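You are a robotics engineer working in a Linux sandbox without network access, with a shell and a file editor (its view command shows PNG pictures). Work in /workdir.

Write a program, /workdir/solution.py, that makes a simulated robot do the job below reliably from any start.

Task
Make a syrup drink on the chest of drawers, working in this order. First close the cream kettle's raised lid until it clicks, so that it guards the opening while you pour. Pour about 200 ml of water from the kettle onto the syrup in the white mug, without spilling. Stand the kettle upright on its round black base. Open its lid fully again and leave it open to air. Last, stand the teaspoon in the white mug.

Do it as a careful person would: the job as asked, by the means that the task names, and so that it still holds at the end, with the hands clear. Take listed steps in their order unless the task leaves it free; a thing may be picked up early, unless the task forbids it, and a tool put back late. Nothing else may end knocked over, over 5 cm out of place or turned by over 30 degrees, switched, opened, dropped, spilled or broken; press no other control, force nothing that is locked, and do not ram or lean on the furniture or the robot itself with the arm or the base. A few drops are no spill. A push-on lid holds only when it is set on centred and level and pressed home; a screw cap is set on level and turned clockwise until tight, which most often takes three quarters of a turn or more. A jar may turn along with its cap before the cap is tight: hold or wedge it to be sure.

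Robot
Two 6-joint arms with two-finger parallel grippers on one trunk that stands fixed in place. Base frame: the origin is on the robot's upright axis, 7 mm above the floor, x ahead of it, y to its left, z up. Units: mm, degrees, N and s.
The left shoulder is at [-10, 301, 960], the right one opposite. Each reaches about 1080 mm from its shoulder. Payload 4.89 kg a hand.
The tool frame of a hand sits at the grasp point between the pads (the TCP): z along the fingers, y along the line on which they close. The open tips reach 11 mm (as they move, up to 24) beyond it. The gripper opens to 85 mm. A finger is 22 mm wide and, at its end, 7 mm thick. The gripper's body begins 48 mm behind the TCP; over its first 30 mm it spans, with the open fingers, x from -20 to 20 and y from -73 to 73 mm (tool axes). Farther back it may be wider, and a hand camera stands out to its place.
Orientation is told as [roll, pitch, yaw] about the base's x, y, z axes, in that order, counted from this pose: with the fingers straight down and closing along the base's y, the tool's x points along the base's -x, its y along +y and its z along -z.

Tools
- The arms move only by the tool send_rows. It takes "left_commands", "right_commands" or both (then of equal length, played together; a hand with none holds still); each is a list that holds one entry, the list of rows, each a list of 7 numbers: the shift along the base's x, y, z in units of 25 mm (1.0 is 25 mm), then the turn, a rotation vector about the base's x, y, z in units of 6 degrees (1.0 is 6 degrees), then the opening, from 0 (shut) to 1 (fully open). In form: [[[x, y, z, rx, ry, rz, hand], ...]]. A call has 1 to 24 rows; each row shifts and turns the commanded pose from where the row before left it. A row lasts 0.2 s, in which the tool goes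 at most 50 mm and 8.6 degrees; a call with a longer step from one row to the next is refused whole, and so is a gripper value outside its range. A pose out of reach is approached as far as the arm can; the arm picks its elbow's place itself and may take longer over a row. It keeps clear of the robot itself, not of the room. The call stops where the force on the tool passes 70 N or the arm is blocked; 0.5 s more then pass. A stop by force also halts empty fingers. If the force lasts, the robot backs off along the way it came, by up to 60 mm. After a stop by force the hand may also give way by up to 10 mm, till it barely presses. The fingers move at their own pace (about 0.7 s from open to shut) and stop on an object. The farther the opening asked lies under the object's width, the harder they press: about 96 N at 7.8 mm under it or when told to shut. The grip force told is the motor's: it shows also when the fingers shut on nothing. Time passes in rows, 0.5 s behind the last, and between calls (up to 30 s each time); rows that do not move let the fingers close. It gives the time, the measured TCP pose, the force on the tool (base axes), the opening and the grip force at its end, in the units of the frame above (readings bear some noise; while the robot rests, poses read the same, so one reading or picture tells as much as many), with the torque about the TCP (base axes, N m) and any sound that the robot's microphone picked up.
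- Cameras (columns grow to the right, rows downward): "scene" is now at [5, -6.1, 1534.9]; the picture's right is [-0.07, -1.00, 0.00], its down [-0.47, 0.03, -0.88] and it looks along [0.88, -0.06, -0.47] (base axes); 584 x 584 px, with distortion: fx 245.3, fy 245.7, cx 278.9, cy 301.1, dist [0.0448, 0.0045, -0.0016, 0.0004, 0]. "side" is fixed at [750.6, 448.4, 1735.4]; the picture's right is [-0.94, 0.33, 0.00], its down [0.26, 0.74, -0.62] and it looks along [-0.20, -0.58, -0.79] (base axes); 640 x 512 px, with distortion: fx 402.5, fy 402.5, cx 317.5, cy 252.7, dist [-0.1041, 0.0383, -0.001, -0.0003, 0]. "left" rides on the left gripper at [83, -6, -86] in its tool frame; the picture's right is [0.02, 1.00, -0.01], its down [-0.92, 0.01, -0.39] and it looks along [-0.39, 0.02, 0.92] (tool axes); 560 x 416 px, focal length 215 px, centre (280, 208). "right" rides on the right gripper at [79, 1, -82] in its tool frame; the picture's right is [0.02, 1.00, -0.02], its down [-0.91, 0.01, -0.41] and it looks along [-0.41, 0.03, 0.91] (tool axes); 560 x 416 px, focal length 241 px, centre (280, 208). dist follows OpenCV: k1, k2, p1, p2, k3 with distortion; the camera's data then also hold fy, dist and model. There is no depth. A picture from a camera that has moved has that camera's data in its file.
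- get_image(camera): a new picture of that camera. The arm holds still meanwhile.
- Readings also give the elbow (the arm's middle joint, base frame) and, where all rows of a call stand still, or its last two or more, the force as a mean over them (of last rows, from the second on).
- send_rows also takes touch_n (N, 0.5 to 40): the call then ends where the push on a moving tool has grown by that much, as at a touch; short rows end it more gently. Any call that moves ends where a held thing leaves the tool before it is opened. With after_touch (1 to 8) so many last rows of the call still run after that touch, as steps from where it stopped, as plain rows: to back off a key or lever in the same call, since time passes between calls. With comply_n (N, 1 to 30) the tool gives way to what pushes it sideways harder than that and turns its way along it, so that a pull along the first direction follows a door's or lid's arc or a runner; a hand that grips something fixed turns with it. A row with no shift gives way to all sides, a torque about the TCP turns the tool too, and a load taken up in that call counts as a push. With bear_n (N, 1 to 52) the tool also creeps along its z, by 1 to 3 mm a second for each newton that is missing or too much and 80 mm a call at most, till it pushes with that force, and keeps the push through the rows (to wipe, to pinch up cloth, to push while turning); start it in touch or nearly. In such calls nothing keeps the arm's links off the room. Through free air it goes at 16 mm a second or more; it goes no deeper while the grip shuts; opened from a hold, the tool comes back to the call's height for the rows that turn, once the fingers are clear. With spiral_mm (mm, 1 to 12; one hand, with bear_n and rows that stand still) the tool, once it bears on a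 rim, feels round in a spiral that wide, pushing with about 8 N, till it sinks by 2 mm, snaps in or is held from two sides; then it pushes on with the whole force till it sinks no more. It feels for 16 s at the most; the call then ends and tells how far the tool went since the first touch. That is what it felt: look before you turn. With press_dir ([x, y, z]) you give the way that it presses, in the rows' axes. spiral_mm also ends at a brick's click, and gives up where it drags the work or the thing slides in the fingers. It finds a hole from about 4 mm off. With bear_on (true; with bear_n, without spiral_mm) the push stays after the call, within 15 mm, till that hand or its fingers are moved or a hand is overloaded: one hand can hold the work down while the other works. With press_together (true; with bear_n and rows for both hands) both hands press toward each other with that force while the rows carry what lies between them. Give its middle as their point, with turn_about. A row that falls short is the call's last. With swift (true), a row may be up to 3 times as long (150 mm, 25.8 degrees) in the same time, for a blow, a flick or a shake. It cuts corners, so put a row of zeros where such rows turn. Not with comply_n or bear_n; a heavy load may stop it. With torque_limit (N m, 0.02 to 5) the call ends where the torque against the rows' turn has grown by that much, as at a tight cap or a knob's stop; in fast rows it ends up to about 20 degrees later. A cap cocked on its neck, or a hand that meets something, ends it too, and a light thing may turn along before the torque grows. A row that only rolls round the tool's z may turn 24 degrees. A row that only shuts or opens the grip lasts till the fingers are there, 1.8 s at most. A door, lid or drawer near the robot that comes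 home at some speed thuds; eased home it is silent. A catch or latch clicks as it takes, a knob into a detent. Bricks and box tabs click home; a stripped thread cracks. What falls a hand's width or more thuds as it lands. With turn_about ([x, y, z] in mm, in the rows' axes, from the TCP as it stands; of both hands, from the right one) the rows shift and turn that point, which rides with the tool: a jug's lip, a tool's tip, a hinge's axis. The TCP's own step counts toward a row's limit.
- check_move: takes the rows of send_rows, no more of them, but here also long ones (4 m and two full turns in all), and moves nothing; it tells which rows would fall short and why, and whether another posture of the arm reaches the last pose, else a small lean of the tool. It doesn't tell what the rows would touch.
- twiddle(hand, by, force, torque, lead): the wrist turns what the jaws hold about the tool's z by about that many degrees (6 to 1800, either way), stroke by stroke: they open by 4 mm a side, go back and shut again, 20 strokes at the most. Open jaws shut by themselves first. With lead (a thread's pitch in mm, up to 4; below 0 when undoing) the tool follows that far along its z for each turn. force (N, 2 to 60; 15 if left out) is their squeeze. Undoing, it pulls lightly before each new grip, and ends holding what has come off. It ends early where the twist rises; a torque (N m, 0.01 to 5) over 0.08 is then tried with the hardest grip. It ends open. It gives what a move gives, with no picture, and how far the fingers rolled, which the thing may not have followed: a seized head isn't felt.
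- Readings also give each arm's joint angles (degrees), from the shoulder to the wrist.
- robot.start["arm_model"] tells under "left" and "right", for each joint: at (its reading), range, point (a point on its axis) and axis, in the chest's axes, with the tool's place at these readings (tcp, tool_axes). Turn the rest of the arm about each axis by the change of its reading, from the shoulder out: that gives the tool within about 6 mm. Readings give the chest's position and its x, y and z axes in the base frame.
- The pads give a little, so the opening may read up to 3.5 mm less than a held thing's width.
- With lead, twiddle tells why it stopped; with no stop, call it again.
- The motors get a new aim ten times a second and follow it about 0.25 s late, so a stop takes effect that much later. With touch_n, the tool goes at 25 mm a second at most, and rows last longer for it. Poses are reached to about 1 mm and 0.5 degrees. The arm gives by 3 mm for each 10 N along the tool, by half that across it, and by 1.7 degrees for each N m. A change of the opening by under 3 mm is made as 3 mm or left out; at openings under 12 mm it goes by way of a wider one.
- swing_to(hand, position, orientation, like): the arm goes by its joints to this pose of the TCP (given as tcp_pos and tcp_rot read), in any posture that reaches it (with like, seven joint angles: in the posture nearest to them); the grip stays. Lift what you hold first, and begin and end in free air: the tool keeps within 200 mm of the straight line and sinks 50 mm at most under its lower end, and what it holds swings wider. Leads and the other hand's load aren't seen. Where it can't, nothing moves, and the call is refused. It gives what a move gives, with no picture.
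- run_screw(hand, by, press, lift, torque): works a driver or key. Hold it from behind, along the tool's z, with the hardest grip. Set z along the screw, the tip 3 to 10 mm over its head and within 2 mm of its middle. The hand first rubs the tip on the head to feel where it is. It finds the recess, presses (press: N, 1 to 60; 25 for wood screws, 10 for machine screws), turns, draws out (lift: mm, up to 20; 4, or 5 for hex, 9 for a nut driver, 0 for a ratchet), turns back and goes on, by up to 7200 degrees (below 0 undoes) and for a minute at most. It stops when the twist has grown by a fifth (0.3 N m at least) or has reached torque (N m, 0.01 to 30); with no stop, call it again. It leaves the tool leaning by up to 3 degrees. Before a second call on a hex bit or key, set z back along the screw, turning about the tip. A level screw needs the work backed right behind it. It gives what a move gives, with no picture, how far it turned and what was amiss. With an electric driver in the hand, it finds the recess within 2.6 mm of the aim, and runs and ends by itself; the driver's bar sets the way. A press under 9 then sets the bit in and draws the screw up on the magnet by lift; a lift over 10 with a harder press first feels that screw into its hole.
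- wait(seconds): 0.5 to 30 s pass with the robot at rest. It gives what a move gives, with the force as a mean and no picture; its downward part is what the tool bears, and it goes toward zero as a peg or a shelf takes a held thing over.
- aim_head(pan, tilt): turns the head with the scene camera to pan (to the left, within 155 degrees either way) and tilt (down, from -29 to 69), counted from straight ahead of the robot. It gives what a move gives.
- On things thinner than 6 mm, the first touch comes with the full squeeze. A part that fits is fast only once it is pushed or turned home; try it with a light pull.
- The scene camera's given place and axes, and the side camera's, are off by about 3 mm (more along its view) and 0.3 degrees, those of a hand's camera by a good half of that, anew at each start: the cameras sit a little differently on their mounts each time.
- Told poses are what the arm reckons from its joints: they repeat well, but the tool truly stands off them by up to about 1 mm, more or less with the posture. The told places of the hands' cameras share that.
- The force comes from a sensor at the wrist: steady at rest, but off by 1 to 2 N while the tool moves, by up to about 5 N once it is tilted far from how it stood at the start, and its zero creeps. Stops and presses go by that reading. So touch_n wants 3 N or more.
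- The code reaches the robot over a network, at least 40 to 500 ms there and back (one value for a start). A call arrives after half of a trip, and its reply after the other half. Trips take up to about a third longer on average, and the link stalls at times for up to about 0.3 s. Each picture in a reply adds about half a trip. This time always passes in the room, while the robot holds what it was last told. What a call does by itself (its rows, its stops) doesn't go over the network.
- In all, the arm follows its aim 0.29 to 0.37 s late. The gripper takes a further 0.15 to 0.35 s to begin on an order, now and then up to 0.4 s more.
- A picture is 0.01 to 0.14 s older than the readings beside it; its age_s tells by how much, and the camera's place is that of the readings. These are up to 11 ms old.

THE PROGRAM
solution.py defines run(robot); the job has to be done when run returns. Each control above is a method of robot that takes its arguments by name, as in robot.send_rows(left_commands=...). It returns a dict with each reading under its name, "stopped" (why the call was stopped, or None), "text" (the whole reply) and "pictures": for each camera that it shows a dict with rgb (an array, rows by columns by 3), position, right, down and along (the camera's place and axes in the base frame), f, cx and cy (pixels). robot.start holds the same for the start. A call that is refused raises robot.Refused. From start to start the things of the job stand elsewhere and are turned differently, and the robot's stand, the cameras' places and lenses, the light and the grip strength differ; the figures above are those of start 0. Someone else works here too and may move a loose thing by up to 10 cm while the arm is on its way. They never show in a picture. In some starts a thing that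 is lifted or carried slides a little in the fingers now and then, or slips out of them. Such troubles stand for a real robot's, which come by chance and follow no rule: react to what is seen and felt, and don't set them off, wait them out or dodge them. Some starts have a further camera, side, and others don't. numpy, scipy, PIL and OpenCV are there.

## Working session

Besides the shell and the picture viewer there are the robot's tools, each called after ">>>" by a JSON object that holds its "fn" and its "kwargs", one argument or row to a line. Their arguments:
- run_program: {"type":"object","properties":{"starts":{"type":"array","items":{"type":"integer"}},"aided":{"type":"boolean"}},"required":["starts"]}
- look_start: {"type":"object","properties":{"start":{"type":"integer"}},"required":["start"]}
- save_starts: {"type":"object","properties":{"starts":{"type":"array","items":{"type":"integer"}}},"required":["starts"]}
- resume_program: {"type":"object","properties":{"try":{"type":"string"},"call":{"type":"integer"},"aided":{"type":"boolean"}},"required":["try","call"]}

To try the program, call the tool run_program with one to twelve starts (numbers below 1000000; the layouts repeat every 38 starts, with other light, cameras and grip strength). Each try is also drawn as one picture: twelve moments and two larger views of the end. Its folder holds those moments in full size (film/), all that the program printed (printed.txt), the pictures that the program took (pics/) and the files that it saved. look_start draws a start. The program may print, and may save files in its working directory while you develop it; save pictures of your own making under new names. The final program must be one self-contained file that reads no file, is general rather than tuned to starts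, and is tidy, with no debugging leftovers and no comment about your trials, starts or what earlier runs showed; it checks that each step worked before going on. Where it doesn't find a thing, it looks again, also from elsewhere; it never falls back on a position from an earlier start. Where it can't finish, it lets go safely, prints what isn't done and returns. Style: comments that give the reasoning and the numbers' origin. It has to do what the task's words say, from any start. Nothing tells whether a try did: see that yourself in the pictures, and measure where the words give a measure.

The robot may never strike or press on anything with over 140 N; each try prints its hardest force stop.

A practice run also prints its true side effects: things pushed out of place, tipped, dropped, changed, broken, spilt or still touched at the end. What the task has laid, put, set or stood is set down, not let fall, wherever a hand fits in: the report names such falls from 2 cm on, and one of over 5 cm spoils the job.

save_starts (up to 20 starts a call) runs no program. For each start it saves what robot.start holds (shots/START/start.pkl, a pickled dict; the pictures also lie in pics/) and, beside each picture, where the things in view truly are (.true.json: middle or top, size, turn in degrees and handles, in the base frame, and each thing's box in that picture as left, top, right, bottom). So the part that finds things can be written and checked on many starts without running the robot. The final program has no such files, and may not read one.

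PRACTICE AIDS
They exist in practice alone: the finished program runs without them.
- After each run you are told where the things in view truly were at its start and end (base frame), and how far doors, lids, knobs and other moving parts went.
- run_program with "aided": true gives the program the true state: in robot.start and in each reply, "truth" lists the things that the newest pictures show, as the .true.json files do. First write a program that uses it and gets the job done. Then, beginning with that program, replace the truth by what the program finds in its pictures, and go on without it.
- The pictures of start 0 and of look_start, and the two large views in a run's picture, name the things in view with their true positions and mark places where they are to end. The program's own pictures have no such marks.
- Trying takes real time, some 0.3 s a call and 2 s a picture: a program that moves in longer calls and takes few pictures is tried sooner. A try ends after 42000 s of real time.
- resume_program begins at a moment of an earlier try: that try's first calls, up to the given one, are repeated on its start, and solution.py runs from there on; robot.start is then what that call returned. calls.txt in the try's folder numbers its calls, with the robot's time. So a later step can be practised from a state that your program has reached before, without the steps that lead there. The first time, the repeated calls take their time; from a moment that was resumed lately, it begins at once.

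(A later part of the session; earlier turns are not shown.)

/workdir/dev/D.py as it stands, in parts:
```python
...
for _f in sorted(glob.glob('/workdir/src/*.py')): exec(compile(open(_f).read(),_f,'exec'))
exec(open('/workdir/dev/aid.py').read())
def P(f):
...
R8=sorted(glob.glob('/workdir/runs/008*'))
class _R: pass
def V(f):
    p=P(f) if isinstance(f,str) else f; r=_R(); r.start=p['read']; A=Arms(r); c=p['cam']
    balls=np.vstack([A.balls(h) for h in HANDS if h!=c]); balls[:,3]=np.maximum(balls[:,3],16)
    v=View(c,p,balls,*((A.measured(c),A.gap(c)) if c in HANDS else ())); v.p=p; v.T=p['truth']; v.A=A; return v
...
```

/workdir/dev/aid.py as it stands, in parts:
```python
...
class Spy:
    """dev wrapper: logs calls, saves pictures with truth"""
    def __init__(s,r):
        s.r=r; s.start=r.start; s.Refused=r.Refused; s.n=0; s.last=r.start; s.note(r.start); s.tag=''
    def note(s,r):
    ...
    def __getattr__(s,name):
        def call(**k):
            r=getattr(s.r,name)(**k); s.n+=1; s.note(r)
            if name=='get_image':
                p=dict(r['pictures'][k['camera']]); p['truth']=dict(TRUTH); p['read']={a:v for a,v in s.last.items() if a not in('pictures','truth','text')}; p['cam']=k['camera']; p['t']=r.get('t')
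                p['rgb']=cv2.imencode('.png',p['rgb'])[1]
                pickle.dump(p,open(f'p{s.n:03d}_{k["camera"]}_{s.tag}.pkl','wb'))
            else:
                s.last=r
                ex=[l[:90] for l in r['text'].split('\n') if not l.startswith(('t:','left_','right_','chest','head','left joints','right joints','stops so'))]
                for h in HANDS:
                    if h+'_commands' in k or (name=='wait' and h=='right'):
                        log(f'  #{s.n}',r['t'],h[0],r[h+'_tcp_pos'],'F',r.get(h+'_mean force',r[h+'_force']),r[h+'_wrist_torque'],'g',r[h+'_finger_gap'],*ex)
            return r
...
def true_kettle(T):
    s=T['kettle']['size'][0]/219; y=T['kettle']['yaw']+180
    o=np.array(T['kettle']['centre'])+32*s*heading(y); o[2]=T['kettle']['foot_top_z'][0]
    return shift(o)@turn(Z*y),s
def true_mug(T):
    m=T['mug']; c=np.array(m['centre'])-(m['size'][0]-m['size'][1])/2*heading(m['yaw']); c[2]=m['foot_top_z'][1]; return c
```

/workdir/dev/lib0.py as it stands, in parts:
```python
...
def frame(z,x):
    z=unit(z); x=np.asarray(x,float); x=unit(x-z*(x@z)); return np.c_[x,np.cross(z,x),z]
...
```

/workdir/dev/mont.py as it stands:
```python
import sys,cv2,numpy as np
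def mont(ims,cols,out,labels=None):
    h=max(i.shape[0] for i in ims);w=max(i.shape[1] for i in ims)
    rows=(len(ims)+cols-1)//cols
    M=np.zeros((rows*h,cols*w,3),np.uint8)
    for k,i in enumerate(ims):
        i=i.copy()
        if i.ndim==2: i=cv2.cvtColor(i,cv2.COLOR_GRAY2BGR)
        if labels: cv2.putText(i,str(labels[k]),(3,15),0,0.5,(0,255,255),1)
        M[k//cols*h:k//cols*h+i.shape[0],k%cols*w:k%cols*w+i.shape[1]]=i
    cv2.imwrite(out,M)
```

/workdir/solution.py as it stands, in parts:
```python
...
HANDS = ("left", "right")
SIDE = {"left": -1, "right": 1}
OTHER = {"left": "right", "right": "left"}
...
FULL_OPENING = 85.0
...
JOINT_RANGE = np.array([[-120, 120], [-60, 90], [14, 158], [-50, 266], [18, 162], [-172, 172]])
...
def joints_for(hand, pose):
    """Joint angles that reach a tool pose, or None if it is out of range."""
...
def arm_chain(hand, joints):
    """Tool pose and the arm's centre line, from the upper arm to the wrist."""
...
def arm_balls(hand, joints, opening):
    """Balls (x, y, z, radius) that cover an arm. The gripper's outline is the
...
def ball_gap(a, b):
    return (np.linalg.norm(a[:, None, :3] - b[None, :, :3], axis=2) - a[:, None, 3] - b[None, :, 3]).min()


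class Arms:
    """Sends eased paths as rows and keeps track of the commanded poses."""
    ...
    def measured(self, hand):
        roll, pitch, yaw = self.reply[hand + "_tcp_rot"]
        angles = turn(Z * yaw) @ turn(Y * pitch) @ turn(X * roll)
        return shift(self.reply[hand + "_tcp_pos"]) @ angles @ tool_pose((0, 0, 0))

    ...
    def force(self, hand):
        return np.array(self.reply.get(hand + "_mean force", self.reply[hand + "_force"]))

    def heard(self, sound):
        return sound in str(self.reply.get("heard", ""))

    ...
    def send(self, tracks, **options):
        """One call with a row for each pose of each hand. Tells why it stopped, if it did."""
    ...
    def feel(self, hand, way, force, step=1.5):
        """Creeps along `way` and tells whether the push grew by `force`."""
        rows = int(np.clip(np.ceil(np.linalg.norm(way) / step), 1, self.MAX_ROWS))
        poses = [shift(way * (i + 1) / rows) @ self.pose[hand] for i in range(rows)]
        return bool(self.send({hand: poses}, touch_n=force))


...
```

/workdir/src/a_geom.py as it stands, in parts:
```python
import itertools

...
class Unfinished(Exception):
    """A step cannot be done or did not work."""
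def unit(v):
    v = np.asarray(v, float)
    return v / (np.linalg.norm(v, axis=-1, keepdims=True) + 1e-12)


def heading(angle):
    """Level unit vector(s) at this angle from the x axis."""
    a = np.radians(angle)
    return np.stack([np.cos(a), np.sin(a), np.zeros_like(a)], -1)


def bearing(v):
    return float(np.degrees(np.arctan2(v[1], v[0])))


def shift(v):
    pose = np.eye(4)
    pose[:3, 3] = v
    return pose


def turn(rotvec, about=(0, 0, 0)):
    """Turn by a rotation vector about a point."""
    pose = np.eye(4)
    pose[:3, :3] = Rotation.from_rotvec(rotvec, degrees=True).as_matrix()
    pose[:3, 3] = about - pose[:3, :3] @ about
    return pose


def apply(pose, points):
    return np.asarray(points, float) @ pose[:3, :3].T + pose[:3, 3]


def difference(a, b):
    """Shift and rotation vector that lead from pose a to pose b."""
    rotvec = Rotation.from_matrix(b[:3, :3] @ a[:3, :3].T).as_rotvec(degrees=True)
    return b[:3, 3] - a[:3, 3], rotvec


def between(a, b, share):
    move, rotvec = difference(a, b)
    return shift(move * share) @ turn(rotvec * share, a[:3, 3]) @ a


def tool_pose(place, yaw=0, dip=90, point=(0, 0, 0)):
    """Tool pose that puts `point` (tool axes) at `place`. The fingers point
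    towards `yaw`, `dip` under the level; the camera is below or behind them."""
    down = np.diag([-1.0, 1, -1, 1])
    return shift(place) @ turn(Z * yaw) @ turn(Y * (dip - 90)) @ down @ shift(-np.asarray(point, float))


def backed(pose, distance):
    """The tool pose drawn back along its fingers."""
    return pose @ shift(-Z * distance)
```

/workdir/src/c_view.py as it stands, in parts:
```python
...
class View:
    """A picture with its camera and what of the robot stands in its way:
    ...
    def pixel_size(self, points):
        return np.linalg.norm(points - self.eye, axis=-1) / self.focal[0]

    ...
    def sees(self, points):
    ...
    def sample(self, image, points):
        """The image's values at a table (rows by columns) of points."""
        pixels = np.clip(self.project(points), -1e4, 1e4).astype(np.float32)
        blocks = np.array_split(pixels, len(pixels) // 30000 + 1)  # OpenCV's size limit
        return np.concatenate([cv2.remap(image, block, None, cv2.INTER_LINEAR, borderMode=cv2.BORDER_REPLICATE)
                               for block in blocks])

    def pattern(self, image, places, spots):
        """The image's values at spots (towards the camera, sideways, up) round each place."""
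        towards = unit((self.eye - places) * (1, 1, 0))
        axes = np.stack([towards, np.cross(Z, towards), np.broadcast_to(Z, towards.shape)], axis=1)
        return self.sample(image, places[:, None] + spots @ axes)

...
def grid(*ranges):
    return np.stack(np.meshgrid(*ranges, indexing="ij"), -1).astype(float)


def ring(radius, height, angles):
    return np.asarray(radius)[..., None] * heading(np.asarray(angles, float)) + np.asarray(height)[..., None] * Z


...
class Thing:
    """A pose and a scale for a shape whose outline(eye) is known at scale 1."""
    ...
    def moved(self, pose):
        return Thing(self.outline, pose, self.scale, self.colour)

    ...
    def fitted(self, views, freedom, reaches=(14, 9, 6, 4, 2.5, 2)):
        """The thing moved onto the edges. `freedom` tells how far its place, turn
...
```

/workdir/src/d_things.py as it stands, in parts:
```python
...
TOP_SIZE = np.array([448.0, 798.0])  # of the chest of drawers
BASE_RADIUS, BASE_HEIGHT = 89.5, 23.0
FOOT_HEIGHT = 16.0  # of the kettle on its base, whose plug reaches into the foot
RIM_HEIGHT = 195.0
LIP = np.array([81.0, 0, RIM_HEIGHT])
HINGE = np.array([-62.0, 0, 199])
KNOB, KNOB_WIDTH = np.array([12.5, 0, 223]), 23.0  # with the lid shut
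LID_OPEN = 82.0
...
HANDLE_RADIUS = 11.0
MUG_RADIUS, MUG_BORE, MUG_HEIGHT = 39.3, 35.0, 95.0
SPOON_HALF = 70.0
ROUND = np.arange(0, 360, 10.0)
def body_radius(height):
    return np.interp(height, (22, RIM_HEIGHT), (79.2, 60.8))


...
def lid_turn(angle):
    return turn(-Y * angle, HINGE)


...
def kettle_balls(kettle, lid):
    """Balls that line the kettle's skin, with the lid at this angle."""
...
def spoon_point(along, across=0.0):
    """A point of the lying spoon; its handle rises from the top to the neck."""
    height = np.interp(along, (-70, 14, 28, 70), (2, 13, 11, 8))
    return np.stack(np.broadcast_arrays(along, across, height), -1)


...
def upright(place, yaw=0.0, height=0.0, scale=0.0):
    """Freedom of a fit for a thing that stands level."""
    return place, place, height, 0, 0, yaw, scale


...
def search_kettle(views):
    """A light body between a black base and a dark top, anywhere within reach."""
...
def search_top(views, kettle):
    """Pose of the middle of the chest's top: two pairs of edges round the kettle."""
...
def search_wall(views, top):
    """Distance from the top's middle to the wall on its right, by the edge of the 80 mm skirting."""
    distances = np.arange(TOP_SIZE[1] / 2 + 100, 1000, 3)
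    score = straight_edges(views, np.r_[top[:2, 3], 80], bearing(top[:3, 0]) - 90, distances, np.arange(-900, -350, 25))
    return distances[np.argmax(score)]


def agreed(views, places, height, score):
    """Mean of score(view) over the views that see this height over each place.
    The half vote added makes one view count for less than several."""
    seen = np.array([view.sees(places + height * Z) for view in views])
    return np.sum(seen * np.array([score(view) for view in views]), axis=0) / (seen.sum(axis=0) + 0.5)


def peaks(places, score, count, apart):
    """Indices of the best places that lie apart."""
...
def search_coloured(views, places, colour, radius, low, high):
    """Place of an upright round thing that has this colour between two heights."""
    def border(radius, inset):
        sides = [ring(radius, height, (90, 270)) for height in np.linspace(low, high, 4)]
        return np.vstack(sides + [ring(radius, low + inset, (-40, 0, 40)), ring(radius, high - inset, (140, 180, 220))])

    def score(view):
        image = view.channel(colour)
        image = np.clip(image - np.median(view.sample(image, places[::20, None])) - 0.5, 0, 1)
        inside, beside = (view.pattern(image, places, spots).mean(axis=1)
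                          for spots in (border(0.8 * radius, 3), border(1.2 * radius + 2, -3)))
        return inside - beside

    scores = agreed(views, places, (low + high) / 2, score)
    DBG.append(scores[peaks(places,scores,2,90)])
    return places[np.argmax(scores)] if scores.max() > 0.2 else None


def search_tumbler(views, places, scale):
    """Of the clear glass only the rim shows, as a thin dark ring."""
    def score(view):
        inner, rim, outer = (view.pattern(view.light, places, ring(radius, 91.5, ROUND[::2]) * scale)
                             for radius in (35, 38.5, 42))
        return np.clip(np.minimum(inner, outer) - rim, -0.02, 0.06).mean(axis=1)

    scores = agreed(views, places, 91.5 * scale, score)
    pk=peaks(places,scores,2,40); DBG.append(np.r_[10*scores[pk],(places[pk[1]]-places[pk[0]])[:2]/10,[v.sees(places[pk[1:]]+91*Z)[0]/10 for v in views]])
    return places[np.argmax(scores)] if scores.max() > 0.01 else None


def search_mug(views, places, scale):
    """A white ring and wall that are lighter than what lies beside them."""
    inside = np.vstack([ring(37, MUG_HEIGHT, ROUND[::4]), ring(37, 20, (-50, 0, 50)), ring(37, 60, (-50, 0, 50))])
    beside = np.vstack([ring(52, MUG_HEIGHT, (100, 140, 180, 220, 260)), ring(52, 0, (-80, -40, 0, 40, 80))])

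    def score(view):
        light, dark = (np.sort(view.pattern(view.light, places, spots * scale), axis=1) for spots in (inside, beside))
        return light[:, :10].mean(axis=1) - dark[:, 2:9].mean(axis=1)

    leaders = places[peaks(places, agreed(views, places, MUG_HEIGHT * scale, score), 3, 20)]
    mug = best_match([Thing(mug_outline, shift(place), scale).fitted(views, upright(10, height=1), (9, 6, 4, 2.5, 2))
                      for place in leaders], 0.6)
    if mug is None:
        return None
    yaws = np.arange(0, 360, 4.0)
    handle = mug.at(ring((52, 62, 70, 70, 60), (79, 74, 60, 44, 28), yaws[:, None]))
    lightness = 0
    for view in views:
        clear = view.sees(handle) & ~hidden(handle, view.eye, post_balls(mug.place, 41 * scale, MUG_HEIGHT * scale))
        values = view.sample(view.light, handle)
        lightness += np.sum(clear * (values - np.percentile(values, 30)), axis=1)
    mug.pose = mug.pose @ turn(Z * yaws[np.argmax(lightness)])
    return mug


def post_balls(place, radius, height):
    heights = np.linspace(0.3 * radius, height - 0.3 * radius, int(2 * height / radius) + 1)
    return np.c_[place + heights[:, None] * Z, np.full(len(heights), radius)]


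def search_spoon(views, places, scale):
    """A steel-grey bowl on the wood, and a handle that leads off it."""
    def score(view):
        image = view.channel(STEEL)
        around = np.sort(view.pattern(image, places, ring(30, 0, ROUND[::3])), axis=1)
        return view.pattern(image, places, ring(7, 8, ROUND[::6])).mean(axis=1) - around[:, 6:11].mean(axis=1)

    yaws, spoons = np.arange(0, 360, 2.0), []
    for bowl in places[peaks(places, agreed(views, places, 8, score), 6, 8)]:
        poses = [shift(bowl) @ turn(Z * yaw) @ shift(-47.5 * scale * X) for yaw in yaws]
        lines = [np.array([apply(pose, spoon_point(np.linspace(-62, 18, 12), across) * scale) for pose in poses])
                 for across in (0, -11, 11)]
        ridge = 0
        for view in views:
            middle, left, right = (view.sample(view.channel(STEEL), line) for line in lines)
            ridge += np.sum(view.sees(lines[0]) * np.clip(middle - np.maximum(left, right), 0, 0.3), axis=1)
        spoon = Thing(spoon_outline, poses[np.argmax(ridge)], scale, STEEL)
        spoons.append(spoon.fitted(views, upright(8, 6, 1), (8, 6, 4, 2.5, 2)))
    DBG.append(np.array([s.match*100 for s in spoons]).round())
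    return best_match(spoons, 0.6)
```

View /tmp/a.png

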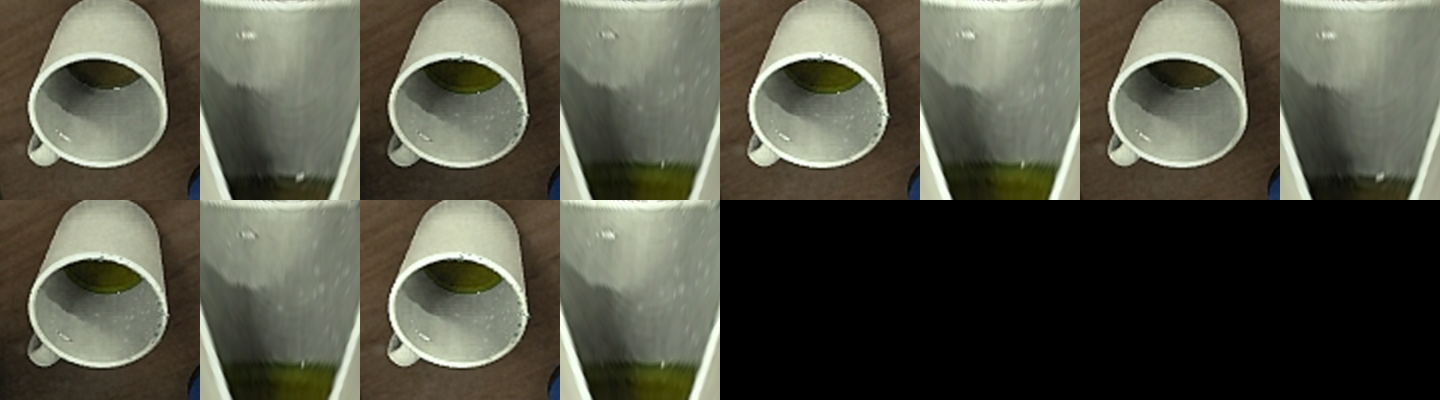

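```bash
cd /workdir && python3 - <<'E'
s=open('src/d_things.py').read()
a=s.index("def search_tumbler("); b=s.index("def search_mug(")
s=s[:a]+'''def search_tumbler(views, table, scale):
    """Of the clear glass only the rim shows, as a thin dark ring. `table` is a
    2 mm grid of places; the views may disagree by one step of it."""
    places = table.reshape(-1, 3)

    def score(view):
        inner, rim, outer = (view.pattern(view.light, places, ring(radius, 91.5, ROUND[::2]) * scale)
                             for radius in (35, 38.5, 42))
        darkness = np.clip(np.minimum(inner, outer) - rim, -0.03, 0.05).mean(axis=1)
        return ndimage.maximum_filter(darkness.reshape(table.shape[:2]), 3).ravel()

    scores = agreed(views, places, 91.5 * scale, score)
    DBG.append(100*scores[peaks(places,scores,2,40)])
    return places[np.argmax(scores)] if scores.max() > 0.012 else None


'''+s[b:]
s+='''def lid_angle(view, kettle):
    """The raised lid's angle, by its black knob against the wall, or 0 if it is down."""
    angles = np.arange(45, 92, 0.5)
    knob = KNOB + grid(np.linspace(-9, 9, 5), 0, np.linspace(-6, 6, 7)).reshape(-1, 3)
    beside = KNOB + np.array([(-17, 0, 3), (-10, 0, 11), (0, 0, 12), (10, 0, 11), (17, 0, 3)])
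    dark, light = (view.sample(view.light, kettle.at([apply(lid_turn(angle), points) for angle in angles]))
                   for points in (knob, beside))
    score = (light.min(axis=1) + light.mean(axis=1)) / 2 - dark.mean(axis=1)
    DBG.append(score.max())
    return angles[np.argmax(score)] if score.max() > 0.4 else 0.0


def liquid_level(view, mug):
    """Height (at scale 1) of the drink's edge on the mug's far wall, or None.
    The syrup takes the blue out of the light, even when it is thinned."""
    height, angle = np.moveaxis(grid(np.arange(4, 90, 0.25), np.arange(-70, 71, 4)), -1, 0)
    wall = mug.place + ring(MUG_BORE, height, bearing(mug.place - view.eye) + angle) * mug.scale
    reach = 2.5 * view.pixel_size(mug.place) * Z
    rim = mug.at(MUG_HEIGHT * Z)
    sight = view.eye - (wall - reach)
    entry = view.eye - sight * (view.eye[2] - rim[2]) / sight[..., 2:]
    seen = view.sees(wall) & (np.linalg.norm(entry - rim, axis=2) < (MUG_BORE - 3) * mug.scale)
    blue = np.exp(view.tone[..., 2])
    above, below = view.sample(blue, wall + reach), view.sample(blue, wall - reach)
    count = np.maximum(seen.sum(axis=1), 8)
    step = np.sum(seen * np.clip(np.log(above / below), -0.2, 0.8), axis=1) / count
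    # The step's middle is taken from the plain values; logarithms would shift it to the dark side.
    rise = np.sum(seen * (above - below), axis=1) / count * (np.abs(height[:, 0] - height[np.argmax(step), 0]) < 6)
    weight = np.maximum(rise - 0.6 * rise.max(), 0)
    DBG.append(step.max())
    return float(weight @ height[:, 0] / weight.sum()) if step.max() > 0.15 else None


'''
s=s.replace("    DBG.append(np.array([s.match*100 for s in spoons]).round())\n","")
s=s.replace("scores.max() > 0.2 else","scores.max() > 0.15 else")
open('src/d_things.py','w').write(s)
E
cat > src/e_room.py <<'E'
# ---------------------------------------------------------------------------
# The workplace as it was last seen, and the room that is left in it.
# ---------------------------------------------------------------------------

# Radius and height of what else stands on the chest.
OTHERS = {"flask": (39, 266), "tin": (55, 117), "bottle": (34, 215), "tumbler": (41, 93)}
# Colour, radius, lower and upper end of the part by which each is found.
COLOURED = {"flask": (BLUE, 37, 8, 160), "tin": (PINK, 44, 0, 114), "bottle": (YELLOW, 15, 200, 213)}


class Room:
    def __init__(self, kettle, top, wall):
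        self.kettle, self.top, self.wall, self.scale = kettle, top, wall, kettle.scale
        self.base = Thing(base_outline, kettle.pose @ shift(-FOOT_HEIGHT * kettle.scale * Z), kettle.scale)
        self.lid = LID_OPEN
        self.mug = self.spoon = None
        self.others = {}

    def table(self, step):
        """A grid of places on the chest's top."""
        depth, width = TOP_SIZE * self.scale / 2
        return apply(self.top, grid(np.arange(-depth, depth, step), np.arange(-width, width, step), 0)[:, :, 0])

    def places(self, step):
        return self.table(step).reshape(-1, 3)

    def posts(self, without=()):
        """Upright tubes: place, outer radius, inner radius, height."""
        posts = [(place, OTHERS[name][0], -999, OTHERS[name][1]) for name, place in self.others.items()]
        if "base" not in without:
            posts.append((self.base.place, BASE_RADIUS, -999, BASE_HEIGHT))
        if self.mug is not None:
            posts += [(self.mug.place, MUG_RADIUS, MUG_BORE, MUG_HEIGHT),
                      (self.mug.at(49 * X), 10, -999, 86), (self.mug.at(67 * X), 10, -999, 80)]
        if self.spoon is not None and "spoon" not in without:
            posts += [(self.spoon.at(along * X), 16, -999, 14) for along in (-54, -27, 0, 27, 54)]
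        return np.array([np.r_[place, np.multiply(sizes, self.scale)] for place, *sizes in posts])

    def offsets(self, balls, without):
        """How far the middle of each ball lies beside and above each post."""
        posts = self.posts(without)
        apart = np.linalg.norm(balls[:, None, :2] - posts[:, :2], axis=2)
        return np.maximum(apart - posts[:, 3], posts[:, 4] - apart), balls[:, 2:3] - posts[:, 2] - posts[:, 5]

    def gap(self, balls, without=()):
        """The least distance from the balls to anything but the things named."""
        beside, above = self.offsets(balls, without)
        ahead, left, up = apply(np.linalg.inv(self.top), balls[:, :3]).T
        gaps = [np.hypot(np.maximum(beside, 0), np.maximum(above, 0)).min(axis=1),
                TOP_SIZE[0] * self.scale / 2 + 15 - ahead, self.wall + left]  # the chest stands at the back wall
        if "top" not in without:
            gaps.append(up)
        gap = (np.min(gaps, axis=0) - balls[:, 3]).min()
        return gap if "kettle" in without else min(gap, ball_gap(balls, kettle_balls(self.kettle, self.lid)))

    def rise(self, balls, margin):
        """How far the balls have to go up to pass over everything by this margin."""
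        beside, above = self.offsets(balls, ())
        radius = balls[:, 3:] + margin
        over_posts = np.sqrt(np.maximum(radius**2 - np.maximum(beside, 0)**2, 0)) - above
        return max(over_posts[beside < radius].max(initial=0), (self.top[2, 3] + radius - balls[:, 2:3]).max())

    def behind(self, views, *names):
        """The views with what lies behind these things masked."""
        balls = [post_balls(self.others[name], *np.multiply(OTHERS[name], self.scale))
                 for name in names if name in self.others]
        if "kettle" in names:
            heights = np.linspace(30, 170, 6)
            balls.append(np.c_[self.kettle.at(heights[:, None] * Z), body_radius(heights) * self.scale])
        if "mug" in names and self.mug is not None:
            balls.append(post_balls(self.mug.place, 44 * self.scale, MUG_HEIGHT * self.scale))
        views = [copy.copy(view) for view in views]
        for view in views:
            view.balls = np.vstack([view.balls] + balls)
        return views

    def find_mug(self, views):
        mug = search_mug(self.behind(views, "kettle"), self.places(7), self.scale)
        self.mug = mug or self.mug
        return mug is not None

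    def find_spoon(self, views):
        views = self.behind(views, "kettle", "mug", *COLOURED)
        self.spoon = search_spoon(views, self.places(4), self.scale)
        return self.spoon is not None

    def find_others(self, views):
        """Tells whether all were seen. One that was not stays where it was last seen."""
        views, seen = self.behind(views, "kettle", "mug"), 0
        for name in OTHERS:
            if name in COLOURED:
                colour, *sizes = COLOURED[name]
                place = search_coloured(views, self.places(5), colour, *np.multiply(sizes, self.scale))
            else:
                close = [view for view in views if view.camera in HANDS]
                place = search_tumbler(self.behind(close, *COLOURED), self.table(2), self.scale)
            if place is not None:
                self.others[name], seen = place, seen + 1
        return seen == len(OTHERS)


E
sed -i 's/^import itertools/import copy\nimport itertools/' src/a_geom.py
cat > src/f_worker.py <<'E'
# ---------------------------------------------------------------------------
# Looking and moving about.
# ---------------------------------------------------------------------------

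HAND_CAMERA = np.array([81.0, 0, -84])  # in the tool frame, within a few mm
# Both hands high and apart, out of the head camera's way, looking ahead.
PARKED = {"left": tool_pose((420, 380, 1280), -20), "right": tool_pose((400, -380, 1280))}


class Worker:
    def __init__(self, robot):
        self.robot, self.arms, self.room = robot, Arms(robot), None
        self.load = {hand: np.zeros((0, 4)) for hand in HANDS}  # balls in the tool frame

    def look(self, *cameras):
        views = []
        for camera in cameras:
            picture = self.robot.get_image(camera=camera)["pictures"][camera]
            balls = np.vstack([self.arms.balls(hand) for hand in HANDS if hand != camera])
            balls[:, 3] = np.maximum(balls[:, 3], 16)
            own = (self.arms.measured(camera), self.arms.gap(camera)) if camera in HANDS else ()
            views.append(View(camera, picture, balls, *own))
        return views

    def body(self, hand, pose, opening=None):
        """The balls of an arm and its load at this pose, or None if it is out of reach."""
        joints, load = joints_for(hand, pose), self.load[hand]
        if joints is None:
            return None
        arm = arm_balls(hand, joints, self.arms.opening[hand] if opening is None else opening)
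        return np.vstack([arm, np.c_[apply(pose, load[:, :3]), load[:, 3]]])

    def gap(self, hand, pose, opening=None, without=()):
        balls = self.body(hand, pose, opening)
        if balls is None:
            return -np.inf
        return min(np.inf if "arm" in without else ball_gap(balls, self.arms.balls(OTHER[hand])),
                   np.inf if self.room is None else self.room.gap(balls, without))

    def route(self, hand, goal, opening=None):
        """The shortest way that keeps clear: out from the start, across by the
        joints (so the wrist never winds up), and in to the goal."""
        start = self.arms.pose[hand]
        widest = max(self.arms.opening[hand], opening or 0)
        near_start, near_goal = (self.gap(hand, pose, widest) for pose in (start, goal))
        if min(near_start, near_goal) == -np.inf:
            return None

        def steps(a, b):
            move, rotvec = difference(a, b)
            return np.linspace(0, 1, 2 + int(np.linalg.norm(move) / 15 + np.linalg.norm(rotvec) / 4))[1:]

        def clear(pose):
            # 25 mm of room is asked for, less only while leaving or nearing a tight place.
            left, ahead = (np.linalg.norm(pose[:3, 3] - end[:3, 3]) for end in (start, goal))
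            return self.gap(hand, pose, widest) > min(25, near_start - 3 + left / 10, near_goal - 3 + ahead / 10)

        detours = grid((0, -90, -200), 0, (0, 60, 150, 300)).reshape(-1, 3)
        vias = [(shift(a) @ start, shift(b) @ goal) for a, b in itertools.product(detours, repeat=2)]
        vias.sort(key=lambda via: np.linalg.norm(np.diff([p[:3, 3] for p in (start, *via, goal)], axis=0), axis=1).sum())
        for out, back in vias:
            first, last = joints_for(hand, out), joints_for(hand, back)
            if first is None or last is None:
                continue
            count = len(steps(out, back)) + int(np.abs(last - first).max() / 10)
            path = [between(start, out, share) for share in steps(start, out)]
            path += [arm_chain(hand, joints)[0] for joints in np.linspace(first, last, count + 1)[1:]]
            path += [between(back, goal, share) for share in steps(back, goal)]
            if all(map(clear, path)):
                return path
        return None

    def move(self, hand, poses, **options):
        stopped = self.arms.move(hand, poses, **options)
        if stopped:
            raise Unfinished(f"the {hand} arm was stopped: {stopped}")

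    def travel(self, hand, goal, opening=None, **options):
        path = self.route(hand, goal, opening)
        if path is None:
            raise Unfinished(f"the {hand} arm has no clear way")
        self.move(hand, path, opening=opening, **options)

    def back_off(self, hand, distance):
        self.move(hand, [backed(self.arms.pose[hand], distance)], speed=80)

    def overlook(self, hand, ahead, left):
        """Takes a hand 400 mm over a place on the top: above the raised lid, the tallest thing."""
        self.travel(hand, self.room.top @ tool_pose((ahead, left, 400), 0, 88), FULL_OPENING)

    def find_kettle(self):
        """The kettle and the views that show it: first from afar, then from above."""
        for closer, pan in ((0, 0), (80, -20), (-60, 20)):
            for hand in HANDS:
                self.travel(hand, shift(closer * (X + SIDE[hand] * Y)) @ PARKED[hand], FULL_OPENING)
            self.arms.reply = self.robot.aim_head(pan=pan, tilt=42)
            views = self.look(*CAMERAS)
            kettle = search_kettle(views)
            if kettle is None:
                continue
            for hand, offset, dip in (("left", (-80, 260, 385), 85), ("right", (-80, 0, 385), 90),
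                                      ("right", (-150, -70, 290), 48)):
                self.travel(hand, tool_pose(kettle.place + offset, 0, dip))
                views += self.look(hand)
            kettle = kettle.fitted(views, upright(20, 10, 20, 0.04))
            if kettle.match > 0.7:
                return kettle, views
        raise Unfinished("no upright kettle was found")

    def scan(self, found):
        """Looks over the top with the left hand, from more places until found(views) holds."""
        views = []
        for ahead, left in ((-130, 250), (-130, 60), (-30, 160), (-200, 160), (-60, 320)):
            self.overlook("left", ahead, left)
            views = views[-2:] + self.look("left")
            if len(views) > 1 and found(views):
                return True
        return False

    def survey(self):
        kettle, views = self.find_kettle()
        top = search_top(views[3:5], kettle)
        room = self.room = Room(kettle, top, search_wall(views[1:2], top))
        self.scan(lambda seen: room.find_mug(seen + views[4:]) and room.find_others(seen + views[2:])
                  and room.find_spoon(seen))
        if room.mug is None:
            raise Unfinished("the white mug was not found")


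E
cat > src/g_job.py <<'E'
# ---------------------------------------------------------------------------
# The job. The right hand works the lid and carries the kettle; the left hand
# watches the mug, steadies the kettle and sets the spoon.
# ---------------------------------------------------------------------------

WATER = 200.0  # ml
GRIP_POINT = np.array([-122.5, 0, 132])  # high on the handle's straight part
POUR_TILTS = np.arange(40.0, 101, 5)  # a kettle filled to its top mark runs from about 50 degrees on
SPOON_OPENING = 30.0


class Job(Worker):
    def __init__(self, robot):
        super().__init__(robot)
        self.hold = None  # the kettle's pose in the right tool's frame while it is held
        self.spoon_grip = None  # where the left tool took the spoon while it is held

    # --- The lid -----------------------------------------------------------

    def knob_grip(self, angle):
        """The fingertips on the knob, from the robot's side. Dipping 35 degrees
        clears the lid, and keeps the wrist off the wall when the lid is up."""
        kettle = self.room.kettle
        shut = tool_pose(KNOB * kettle.scale, -90, 35, (4, 0, 14))
        return kettle.pose @ turn(-Y * angle, HINGE * kettle.scale) @ shut

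    def swing_lid(self, start, end, spin=25):
        self.move("right", [self.knob_grip(angle) for angle in np.linspace(start, end, 30)], spin=spin)
        self.room.lid = end

    def take(self, grip, distance, width):
        """Grips a part of the kettle, after a last look from `distance` short of it."""
        for _ in range(3):
            self.travel("right", backed(grip(), distance), width + 28)
            kettle = self.room.kettle
            seen = kettle.fitted(self.look(*CAMERAS), upright(10, 5, 2))
            if seen.match > 0.6 and np.linalg.norm(seen.at(GRIP_POINT) - kettle.at(GRIP_POINT)) < 5:
                if not self.arms.move("right", [grip()], speed=60) and abs(self.arms.grip("right", 0) - width) < 5:
                    return
                self.arms.grip("right", width + 28)
                self.move("right", [backed(grip(), distance)], speed=60)
            self.room.kettle, _ = self.find_kettle()
        raise Unfinished("the kettle could not be gripped")

    def leave_knob(self):
        self.arms.grip("right", KNOB_WIDTH + 24)
        self.back_off("right", 60)

    def see_lid(self):
        self.travel("right", backed(self.knob_grip(LID_OPEN), 60), KNOB_WIDTH + 28)
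        angle = lid_angle(*self.look("right"), self.room.kettle)
        self.room.lid = LID_OPEN if angle > LID_OPEN - 3 else angle  # 3 degrees are the camera's error
        return self.room.lid

    def close_lid(self):
        for deepest in (-7, -10):
            self.see_lid()
            self.take(lambda: self.knob_grip(self.room.lid), 60, KNOB_WIDTH)
            self.swing_lid(self.room.lid, 5)
            # The lid rests on its catch 3 degrees short of shut. From there each
            # degree asked for (1.3 mm at the knob) pushes about 3 N harder.
            clicked = self.arms.heard("click")
            for angle in np.arange(3.5, deepest - 1, -1.5):
                if not clicked:
                    self.move("right", [self.knob_grip(angle)])
                    clicked = self.arms.heard("click")
            self.move("right", [self.knob_grip(0)])
            self.room.lid = 0.0
            self.leave_knob()
            if clicked:
                return
        raise Unfinished("the lid did not click")

    def open_lid(self):
        for _ in range(3):
            self.take(lambda: self.knob_grip(self.room.lid), 60, KNOB_WIDTH)
            if self.room.lid == 0:
                self.unlatch()
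            self.swing_lid(self.room.lid, LID_OPEN - 2)
            self.arms.send({"right": [self.knob_grip(angle) for angle in LID_OPEN + np.arange(-1.5, 2.6, 0.5)]},
                           touch_n=3)
            self.room.lid = LID_OPEN
            self.leave_knob()
            if self.see_lid() == LID_OPEN:
                return
        raise Unfinished("the lid does not stay open")

    def unlatch(self):
        """The catch may hold more than the kettle weighs, so the shut left
        fingers hold it down by the spout's rim while the knob is lifted."""
        kettle = self.room.kettle
        rests = [kettle.pose @ tool_pose(np.array([63, 19, RIM_HEIGHT]) * kettle.scale, yaw, dip, (11, 0, 14))
                 for dip in (30, 40) for yaw in (-155, -170, -140)]
        rest = max(rests, key=lambda pose: min(self.gap("left", pose, 0, ("kettle",)), 20))
        self.travel("left", shift(35 * Z) @ backed(rest, 40), 0)
        self.move("left", [shift(10 * Z) @ rest], speed=60)
        if not self.arms.feel("left", -22 * Z, 4):
            raise Unfinished("the spout was not felt")
        self.move("left", [shift(-5 * Z) @ self.arms.pose["left"]], speed=15)  # about 10 N
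        self.swing_lid(0, 10, spin=3)
        self.move("left", [shift(10 * Z) @ rest, shift(35 * Z) @ backed(rest, 40)], speed=60)
        self.overlook("left", -130, 100)

    # --- Carrying the kettle -------------------------------------------------

    def handle_grip(self):
        """From the robot's side and nearly level, so that pouring is a roll of
        the wrist. The handle leans by 3.4 degrees."""
        point = GRIP_POINT * self.room.scale
        return self.room.kettle.pose @ turn(3.4 * Y, point) @ tool_pose(point, -90, 12, (0, 0, 3))

    def carry(self, poses, speed=90, spin=16):
        """Moves the held kettle through these poses of its own."""
        try:
            self.move("right", [pose @ np.linalg.inv(self.hold) for pose in poses], speed=speed, spin=spin)
        finally:
            self.room.kettle.pose = self.arms.pose["right"] @ self.hold

    def check_hold(self, views):
        """Measures how the kettle now sits in the hand."""
        seen = self.room.kettle.fitted(views, (8, 8, 8, 4, 4, 4, 0))
        log('hold', round(seen.match, 2), *difference(self.room.kettle.pose, seen.pose))
        if seen.match > 0.5:
            self.room.kettle = seen
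            self.hold = np.linalg.inv(self.arms.pose["right"]) @ seen.pose

    def kettle_way(self, start, goal):
        """Poses from start to goal that stay as low as the things between allow."""
        middle = shift(100 * Z)
        poses = [between(start @ middle, goal @ middle, share) @ shift(-100 * Z) for share in np.linspace(0, 1, 21)]
        rises = [self.room.rise(kettle_balls(self.room.kettle.moved(pose), 0), 16) for pose in poses]
        rises = ndimage.uniform_filter1d(ndimage.maximum_filter1d(rises, 5), 3)
        return [shift(rise * Z) @ pose for rise, pose in zip(rises, poses)] + [goal]

    def lift_kettle(self):
        self.take(self.handle_grip, 85, 2 * HANDLE_RADIUS)
        self.seat = self.room.kettle.pose
        self.hold = np.linalg.inv(self.arms.pose["right"]) @ self.room.kettle.pose
        self.carry([shift(25 * Z) @ self.room.kettle.pose], speed=30)
        self.check_hold(self.look(*CAMERAS))

    def put_kettle_back(self):
        self.carry(self.kettle_way(self.room.kettle.pose, shift(25 * Z) @ self.seat))
        self.overlook("left", -130, 100)
        self.check_hold(self.look(*CAMERAS))
        self.carry([shift(25 * Z) @ self.seat, shift(12 * Z) @ self.seat], speed=30)
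        self.arms.feel("right", -20 * Z, 10, step=1.0)
        self.room.kettle.pose = self.arms.pose["right"] @ self.hold
        self.arms.grip("right", 2 * HANDLE_RADIUS + 28)
        self.hold = None
        self.back_off("right", 85)
        seen = self.room.kettle.fitted(self.look(*CAMERAS), (8, 8, 8, 4, 4, 4, 0))
        log('seat', round(seen.match, 2), *difference(self.seat, seen.pose))
        self.room.kettle.pose = self.seat

    # --- Pouring -------------------------------------------------------------

    def pour_pose(self, yaw, tilt):
        """The lip just over the rim, short of the middle: the stream runs on by itself."""
        room = self.room
        lip = room.mug.at(MUG_HEIGHT * Z) + 6 * Z - 12 * heading(yaw)
        pose = shift(lip) @ turn(Z * yaw) @ turn(Y * tilt) @ shift(-LIP * room.scale)
        return shift(room.rise(kettle_balls(room.kettle.moved(pose), 0), 9) * Z) @ pose

    def plan_pour(self):
        """The spout's direction that lets the lip come lowest, with room for the arm."""
        kettle, to_tool = self.room.kettle, np.linalg.inv(self.hold)
        natural = bearing(self.room.top[:3, 1])

        def merit(yaw):
            poses = [self.pour_pose(yaw, tilt) for tilt in POUR_TILTS]
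            way = self.kettle_way(kettle.pose, poses[0])
            gap = min(self.gap("right", pose @ to_tool, 2 * HANDLE_RADIUS, ("kettle", "arm")) for pose in way + poses)
            height = np.mean([kettle.moved(pose).at(LIP)[2] for pose in poses])
            return min(gap, 25) - height - 0.2 * abs(yaw - natural) if gap > 5 else -np.inf

        yaw = max(natural + np.arange(-60, 61, 10), key=merit)
        if merit(yaw) == -np.inf:
            raise Unfinished("the kettle cannot be brought to the mug")
        return yaw

    def watch_mug(self, kettle_poses):
        """Sets the left camera where it sees down the mug's wall, clear of the kettle's way."""
        room, rim = self.room, self.room.mug.at(MUG_HEIGHT * Z)
        swept = np.vstack([np.vstack([kettle_balls(room.kettle.moved(pose), 0),
                                      self.body("right", pose @ np.linalg.inv(self.hold), 2 * HANDLE_RADIUS)])
                           for pose in kettle_poses])
        spout = bearing(kettle_poses[-1][:3, 2])
        options = []
        for side, distance, yaw, lean in itertools.product((45, 20, 70, 0, -30), (230, 270, 320), range(-120, 61, 30), (0.5, 1)):
            sight = -np.sin(np.radians(30)) * heading(spout + side) - np.cos(np.radians(30)) * Z
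            eye = rim - distance * sight
            pose = tool_pose(eye, yaw, 95, HAND_CAMERA)
            pose = turn(30 * lean * unit(np.cross(-Z, sight)), eye) @ pose
            x, y, z = sight @ pose[:3, :3]
            balls = self.body("left", pose, FULL_OPENING)
            if balls is not None and -0.38 < x / z < -0.03:  # between the picture's edge and the fingers
                gap = min(ball_gap(balls, swept), room.gap(balls))
                options.append((min(gap, 35) - distance / 20 - abs(side - 45) / 12 - abs(yaw) / 60, gap, pose))
        for _, gap, pose in sorted(options, key=lambda option: -option[0])[:6]:
            if gap > 12 and self.route("left", pose, FULL_OPENING):
                log('watch', round(gap))
                return self.travel("left", pose, FULL_OPENING)
        raise Unfinished("there is no place from which to watch the mug")

    def read_level(self):
        view, = self.look("left")
        mug = self.room.mug.fitted([view], upright(3), (4, 2.5, 2))
        level = liquid_level(view, mug)
        log('level', level and round(level, 1), round(mug.match, 2), mug.place - self.room.mug.place, round(DBG[-1], 2))
        return level

    def pour(self):
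        self.overlook("left", -130, 100)
        self.lift_kettle()
        yaw = self.plan_pour()
        poses = [self.pour_pose(yaw, tilt) for tilt in POUR_TILTS]
        way = self.kettle_way(self.room.kettle.pose, poses[0])
        self.watch_mug(way[::3] + poses[::2])
        syrup = self.read_level()
        WEIGH(self)
        self.carry(way)
        self.check_hold(self.look(*CAMERAS))
        per_mm = np.pi * MUG_BORE**2 * self.room.scale**3 / 1000
        tilt, poured = 55, 0
        self.carry([self.pour_pose(yaw, t) for t in (45, 50, 55)])
        while tilt < 100:
            poured = ((self.read_level() or syrup) - syrup) * per_mm
            log('tilt', tilt, round(poured))
            if poured > 175:
                break
            tilt += 2.5 if poured < 5 else 1
            self.carry([self.pour_pose(yaw, tilt)], spin=4)
        self.carry([self.pour_pose(yaw, t) for t in np.linspace(tilt, tilt - 15, 5)], spin=25)
        self.read_level()
        self.check_hold(self.look(*CAMERAS))
        self.carry([self.pour_pose(yaw, t) for t in np.linspace(tilt - 15, 40, 8)], spin=20)
        self.carry(self.kettle_way(self.room.kettle.pose, shift(25 * Z) @ self.seat))
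        log('poured', (self.read_level() - syrup) * per_mm)
        WEIGH(self)

    # --- The spoon -------------------------------------------------------------

    def spoon_stands(self, grip):
        """Tool poses that stand the spoon, taken at `grip`, on the mug's floor, with their merit."""
        room, stands = self.room, []
        tip = spoon_point(SPOON_HALF) * room.scale
        for yaw, slope in itertools.product(range(0, 360, 15), (72, 84)):
            foot = room.mug.at(6 * Z) + 45 * np.cos(np.radians(slope)) * heading(yaw)
            pose = shift(foot) @ turn(Z * yaw) @ turn(Y * slope) @ shift(-tip) @ grip
            gap = min(self.gap("left", shift(rise * Z) @ pose, SPOON_OPENING - 8, ("spoon",)) for rise in (0, 115))
            if gap > 4:
                joints = joints_for("left", pose)
                spare = np.minimum(joints - JOINT_RANGE[:, 0], JOINT_RANGE[:, 1] - joints).min()
                arm = self.room.gap(self.body("left", pose)[16:], ("spoon",))
                stands.append((min(gap, 12) + min(arm, 35) / 2 + min(spare, 30) / 5, pose))
        return sorted(stands, key=lambda stand: -stand[0])

    def plan_spoon_grip(self):
        """The tool's pose in the spoon's frame. The fingers' rear corner goes
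        down to the top 42 mm behind the spoon's middle, so that they end above the drink."""
        spoon, options = self.room.spoon, []
        for lean, flip in itertools.product((20, 8, 32, -5), (0, 180)):
            grip = tool_pose(-42 * spoon.scale * X, 0, 90 - lean, (11, 0, 24)) @ turn(Z * flip)
            gap = min(self.gap("left", shift(rise * Z) @ spoon.pose @ grip, SPOON_OPENING, ("spoon", "top"))
                      for rise in (0, 35, 70, 110))
            stands = self.spoon_stands(grip) if gap > 4 else []
            if stands:
                options.append((min(gap, 25) + stands[0][0] - abs(lean - 16) / 5, grip))
            log('grip', lean, flip, round(gap), len(stands), stands and round(stands[0][0]))
        if not options:
            raise Unfinished("there is no room to take the spoon")
        return max(options, key=lambda option: option[0])[1]

    def set_spoon(self):
        room = self.room
        self.travel("right", PARKED["right"], FULL_OPENING)
        self.scan(lambda seen: room.find_mug(seen) and room.find_spoon(seen))
        grip = self.plan_spoon_grip()
        self.travel("left", shift(110 * Z) @ room.spoon.pose @ grip, FULL_OPENING)
        for rise in (110, 40):
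            self.move("left", [shift(rise * Z) @ room.spoon.pose @ grip], speed=80, opening=50)
            seen = room.spoon.fitted(self.look("left"), upright(8, 6, 1), (8, 6, 4, 2.5, 2))
            log('spoon', round(seen.match, 2), *difference(room.spoon.pose, seen.pose))
        self.move("left", [shift(8 * Z) @ room.spoon.pose @ grip], speed=50, opening=SPOON_OPENING)
        self.arms.feel("left", -16 * Z, 4, step=1.0)
        self.move("left", [shift(1.2 * Z) @ self.arms.measured("left")])
        self.arms.grip("left", 0)
        self.move("left", [shift(40 * Z) @ self.arms.pose["left"]], speed=50)
        self.look("left")
        stands = self.spoon_stands(grip)
        self.load["left"] = np.c_[apply(np.linalg.inv(grip), spoon_point(np.linspace(-60, 56, 6)) * room.scale), np.full(6, 14)]
        room.spoon = None
        stand = stands[0][1]
        self.travel("left", shift(115 * Z) @ stand)
        self.look("left", "scene", "right")
        self.move("left", [shift(15 * Z) @ stand], speed=50)
        self.arms.feel("left", -24 * Z, 3, step=1.0)
        self.look("left")
        self.arms.grip("left", SPOON_OPENING - 8)
        self.load["left"] = np.zeros((0, 4))
        self.back_off("left", 70)
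        self.travel("left", tool_pose(room.mug.at(MUG_HEIGHT * Z) + (-20, 0, 220)), FULL_OPENING)
        self.look("left")
        self.travel("left", PARKED["left"], FULL_OPENING)


E
cat > dev/main.py <<'E'
DBG=[]
def WEIGH(job,n=6):
    A=job.arms; p=A.pose['right']; w=[]; job.robot.quiet=True
    for i in range(n):
        A.send({'right':[shift(Z*2)@p,p,p,p,p]}); w.append(-A.force('right')[2])
    job.robot.quiet=False; log('WEIGH',round(np.mean(w),2),round(np.std(w),2))
def run(robot):
    job=Job(Spy(robot))
    for name in('survey','close_lid','pour','put_kettle_back','open_lid','set_spoon'):
        log('==',name); job.robot.tag=name[:5]
        getattr(job,name)()
        pickle.dump(0,open('x','wb'))
E
python3 - <<'E'
s=open('/workdir/dev/aid.py').read()
s=s.replace("s.tag=''","s.tag=''; s.quiet=False").replace("if h+'_commands' in k or (name=='wait' and h=='right'):","if not s.quiet and (h+'_commands' in k or (name=='wait' and h=='right')):")
open('/workdir/dev/aid.py','w').write(s)
E
sed -i "/pickle.dump(0/d" dev/main.py
cat > dev/build.sh <<'E'
cd /workdir; cat src/[a-g]*.py dev/aid.py ${1:-dev/main.py} > solution.py; python3 -m py_compile solution.py
E
sh dev/build.sh; cat > /tmp/t.py <<'E'
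exec(open('/workdir/dev/D.py').read())
def log(*a): pass
for d in R8:
    t=time.time(); DBG.clear()
    v0=[V(f) for f in sorted(glob.glob(d+'/*park.pkl'))]; T=V(d+'/*left_mug.pkl').T; K,s0=true_kettle(T)
    vs=[V(d+f'/*{n}.pkl') for n in('left_A','left_B','right_A','right_B')]
    k=Thing(kettle_outline,K,s0); top=search_top(vs[1:3],k); room=Room(k,top,search_wall(v0[2:],top))
    print(d[-2:],apply(np.linalg.inv(top),K[:3,3])[:2],room.wall,room.find_mug(vs),room.find_others(vs+v0[:1]),room.find_spoon(vs[:2]),DBG[3],lid_angle(V(d+'/*knob.pkl'),k),DBG[-1].round(1),end=' ')
    for v in (vs[1],V(d+'/*left_mug.pkl')): print(np.round(liquid_level(v,room.mug.fitted([v],upright(3),(4,2.5,2))) or -1,1),DBG[-1].round(2),end=' ')
    r=_R(); r.start=v0[0].p['read']; j=Job(r); j.room=room; room.lid=0; j.hold=np.linalg.inv(j.handle_grip())@K
    j.travel=lambda h,p,o:print('watch',joints_for(h,p).round(),end='')
    yaw=j.plan_pour(); poses=[j.pour_pose(yaw,t) for t in POUR_TILTS]; print(round(yaw),[round(k.moved(p).at(LIP)[2]-true_mug(T)[2]) for p in poses[::2]],end='')
    j.watch_mug(j.kettle_way(K,poses[0])[::3]+poses[::2]); room.lid=82
    g=j.plan_spoon_grip(); print(round(j.spoon_stands(g)[0][0]),round(time.time()-t))
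E
python3 /tmp/t.py
```

```text
38 [ -34.1 -187.9] 637.0 True True True [3.  0.7] 77.0 1.1 9.6 0.8 9.8 0.67 114 [66, 40, 13, 9, 7, 7, 7]watch [ 19.  37.  65. 116.  84.  79.]Traceback (most recent call last):
  File "/tmp/t.py", line 14, in <module>
    g=j.plan_spoon_grip(); print(round(j.spoon_stands(g)[0][0]),round(time.time()-t))
  File "/workdir/src/g_job.py", line 272, in plan_spoon_grip
    raise Unfinished("there is no room to take the spoon")
Unfinished: there is no room to take the spoon
```

```bash
cd /workdir && python3 - <<'E'
s=open('src/d_things.py').read()
a=s.index("    knob = KNOB + grid("); b=s.index("    DBG.append(score.max())")
s=s[:a]+'''    knob = KNOB + np.array([(-7, 0, 2), (0, 0, 4), (7, 0, 2), (-7, 0, -2), (7, 0, -2)])
    beside = KNOB + np.array([(-7, 0, 10), (0, 0, 9), (7, 0, 10), (-17, 0, 4), (17, 0, 4)])
    dark, light = (view.sample(view.light, kettle.at([apply(lid_turn(angle), points) for angle in angles]))
                   for points in (knob, beside))
    score = ndimage.uniform_filter1d(light.min(axis=1) - dark.max(axis=1), 5)
'''+s[b:]
s=s.replace("score.max() > 0.4 else 0.0","score.max() > 0.15 else 0.0")
open('src/d_things.py','w').write(s)
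E
sed -i 's/^def log(\*a): pass/log=print/; s/for d in R8:/for d in R8[:1]:/' /tmp/t.py; cat >> /tmp/t.py <<'E'
E
python3 /tmp/t.py 2>&1 | head -12
```

```text
38 [ -34.1 -187.9] 637.0 True True True [3.  0.7] 79.5 0.7 9.6 0.8 9.8 0.67 114 [66, 40, 13, 9, 7, 7, 7]watch 47
watch [ 19.  37.  65. 116.  84.  79.]grip 20 0 3 0 []
grip 20 180 3 0 []
grip 8 0 2 0 []
grip 8 180 2 0 []
grip 32 0 2 0 []
grip 32 180 2 0 []
grip -5 0 4 0 []
grip -5 180 4 0 []
Traceback (most recent call last):
  File "/tmp/t.py", line 14, in <module>
    g=j.plan_spoon_grip(); print(round(j.spoon_stands(g)[0][0]),round(time.time()-t))
```

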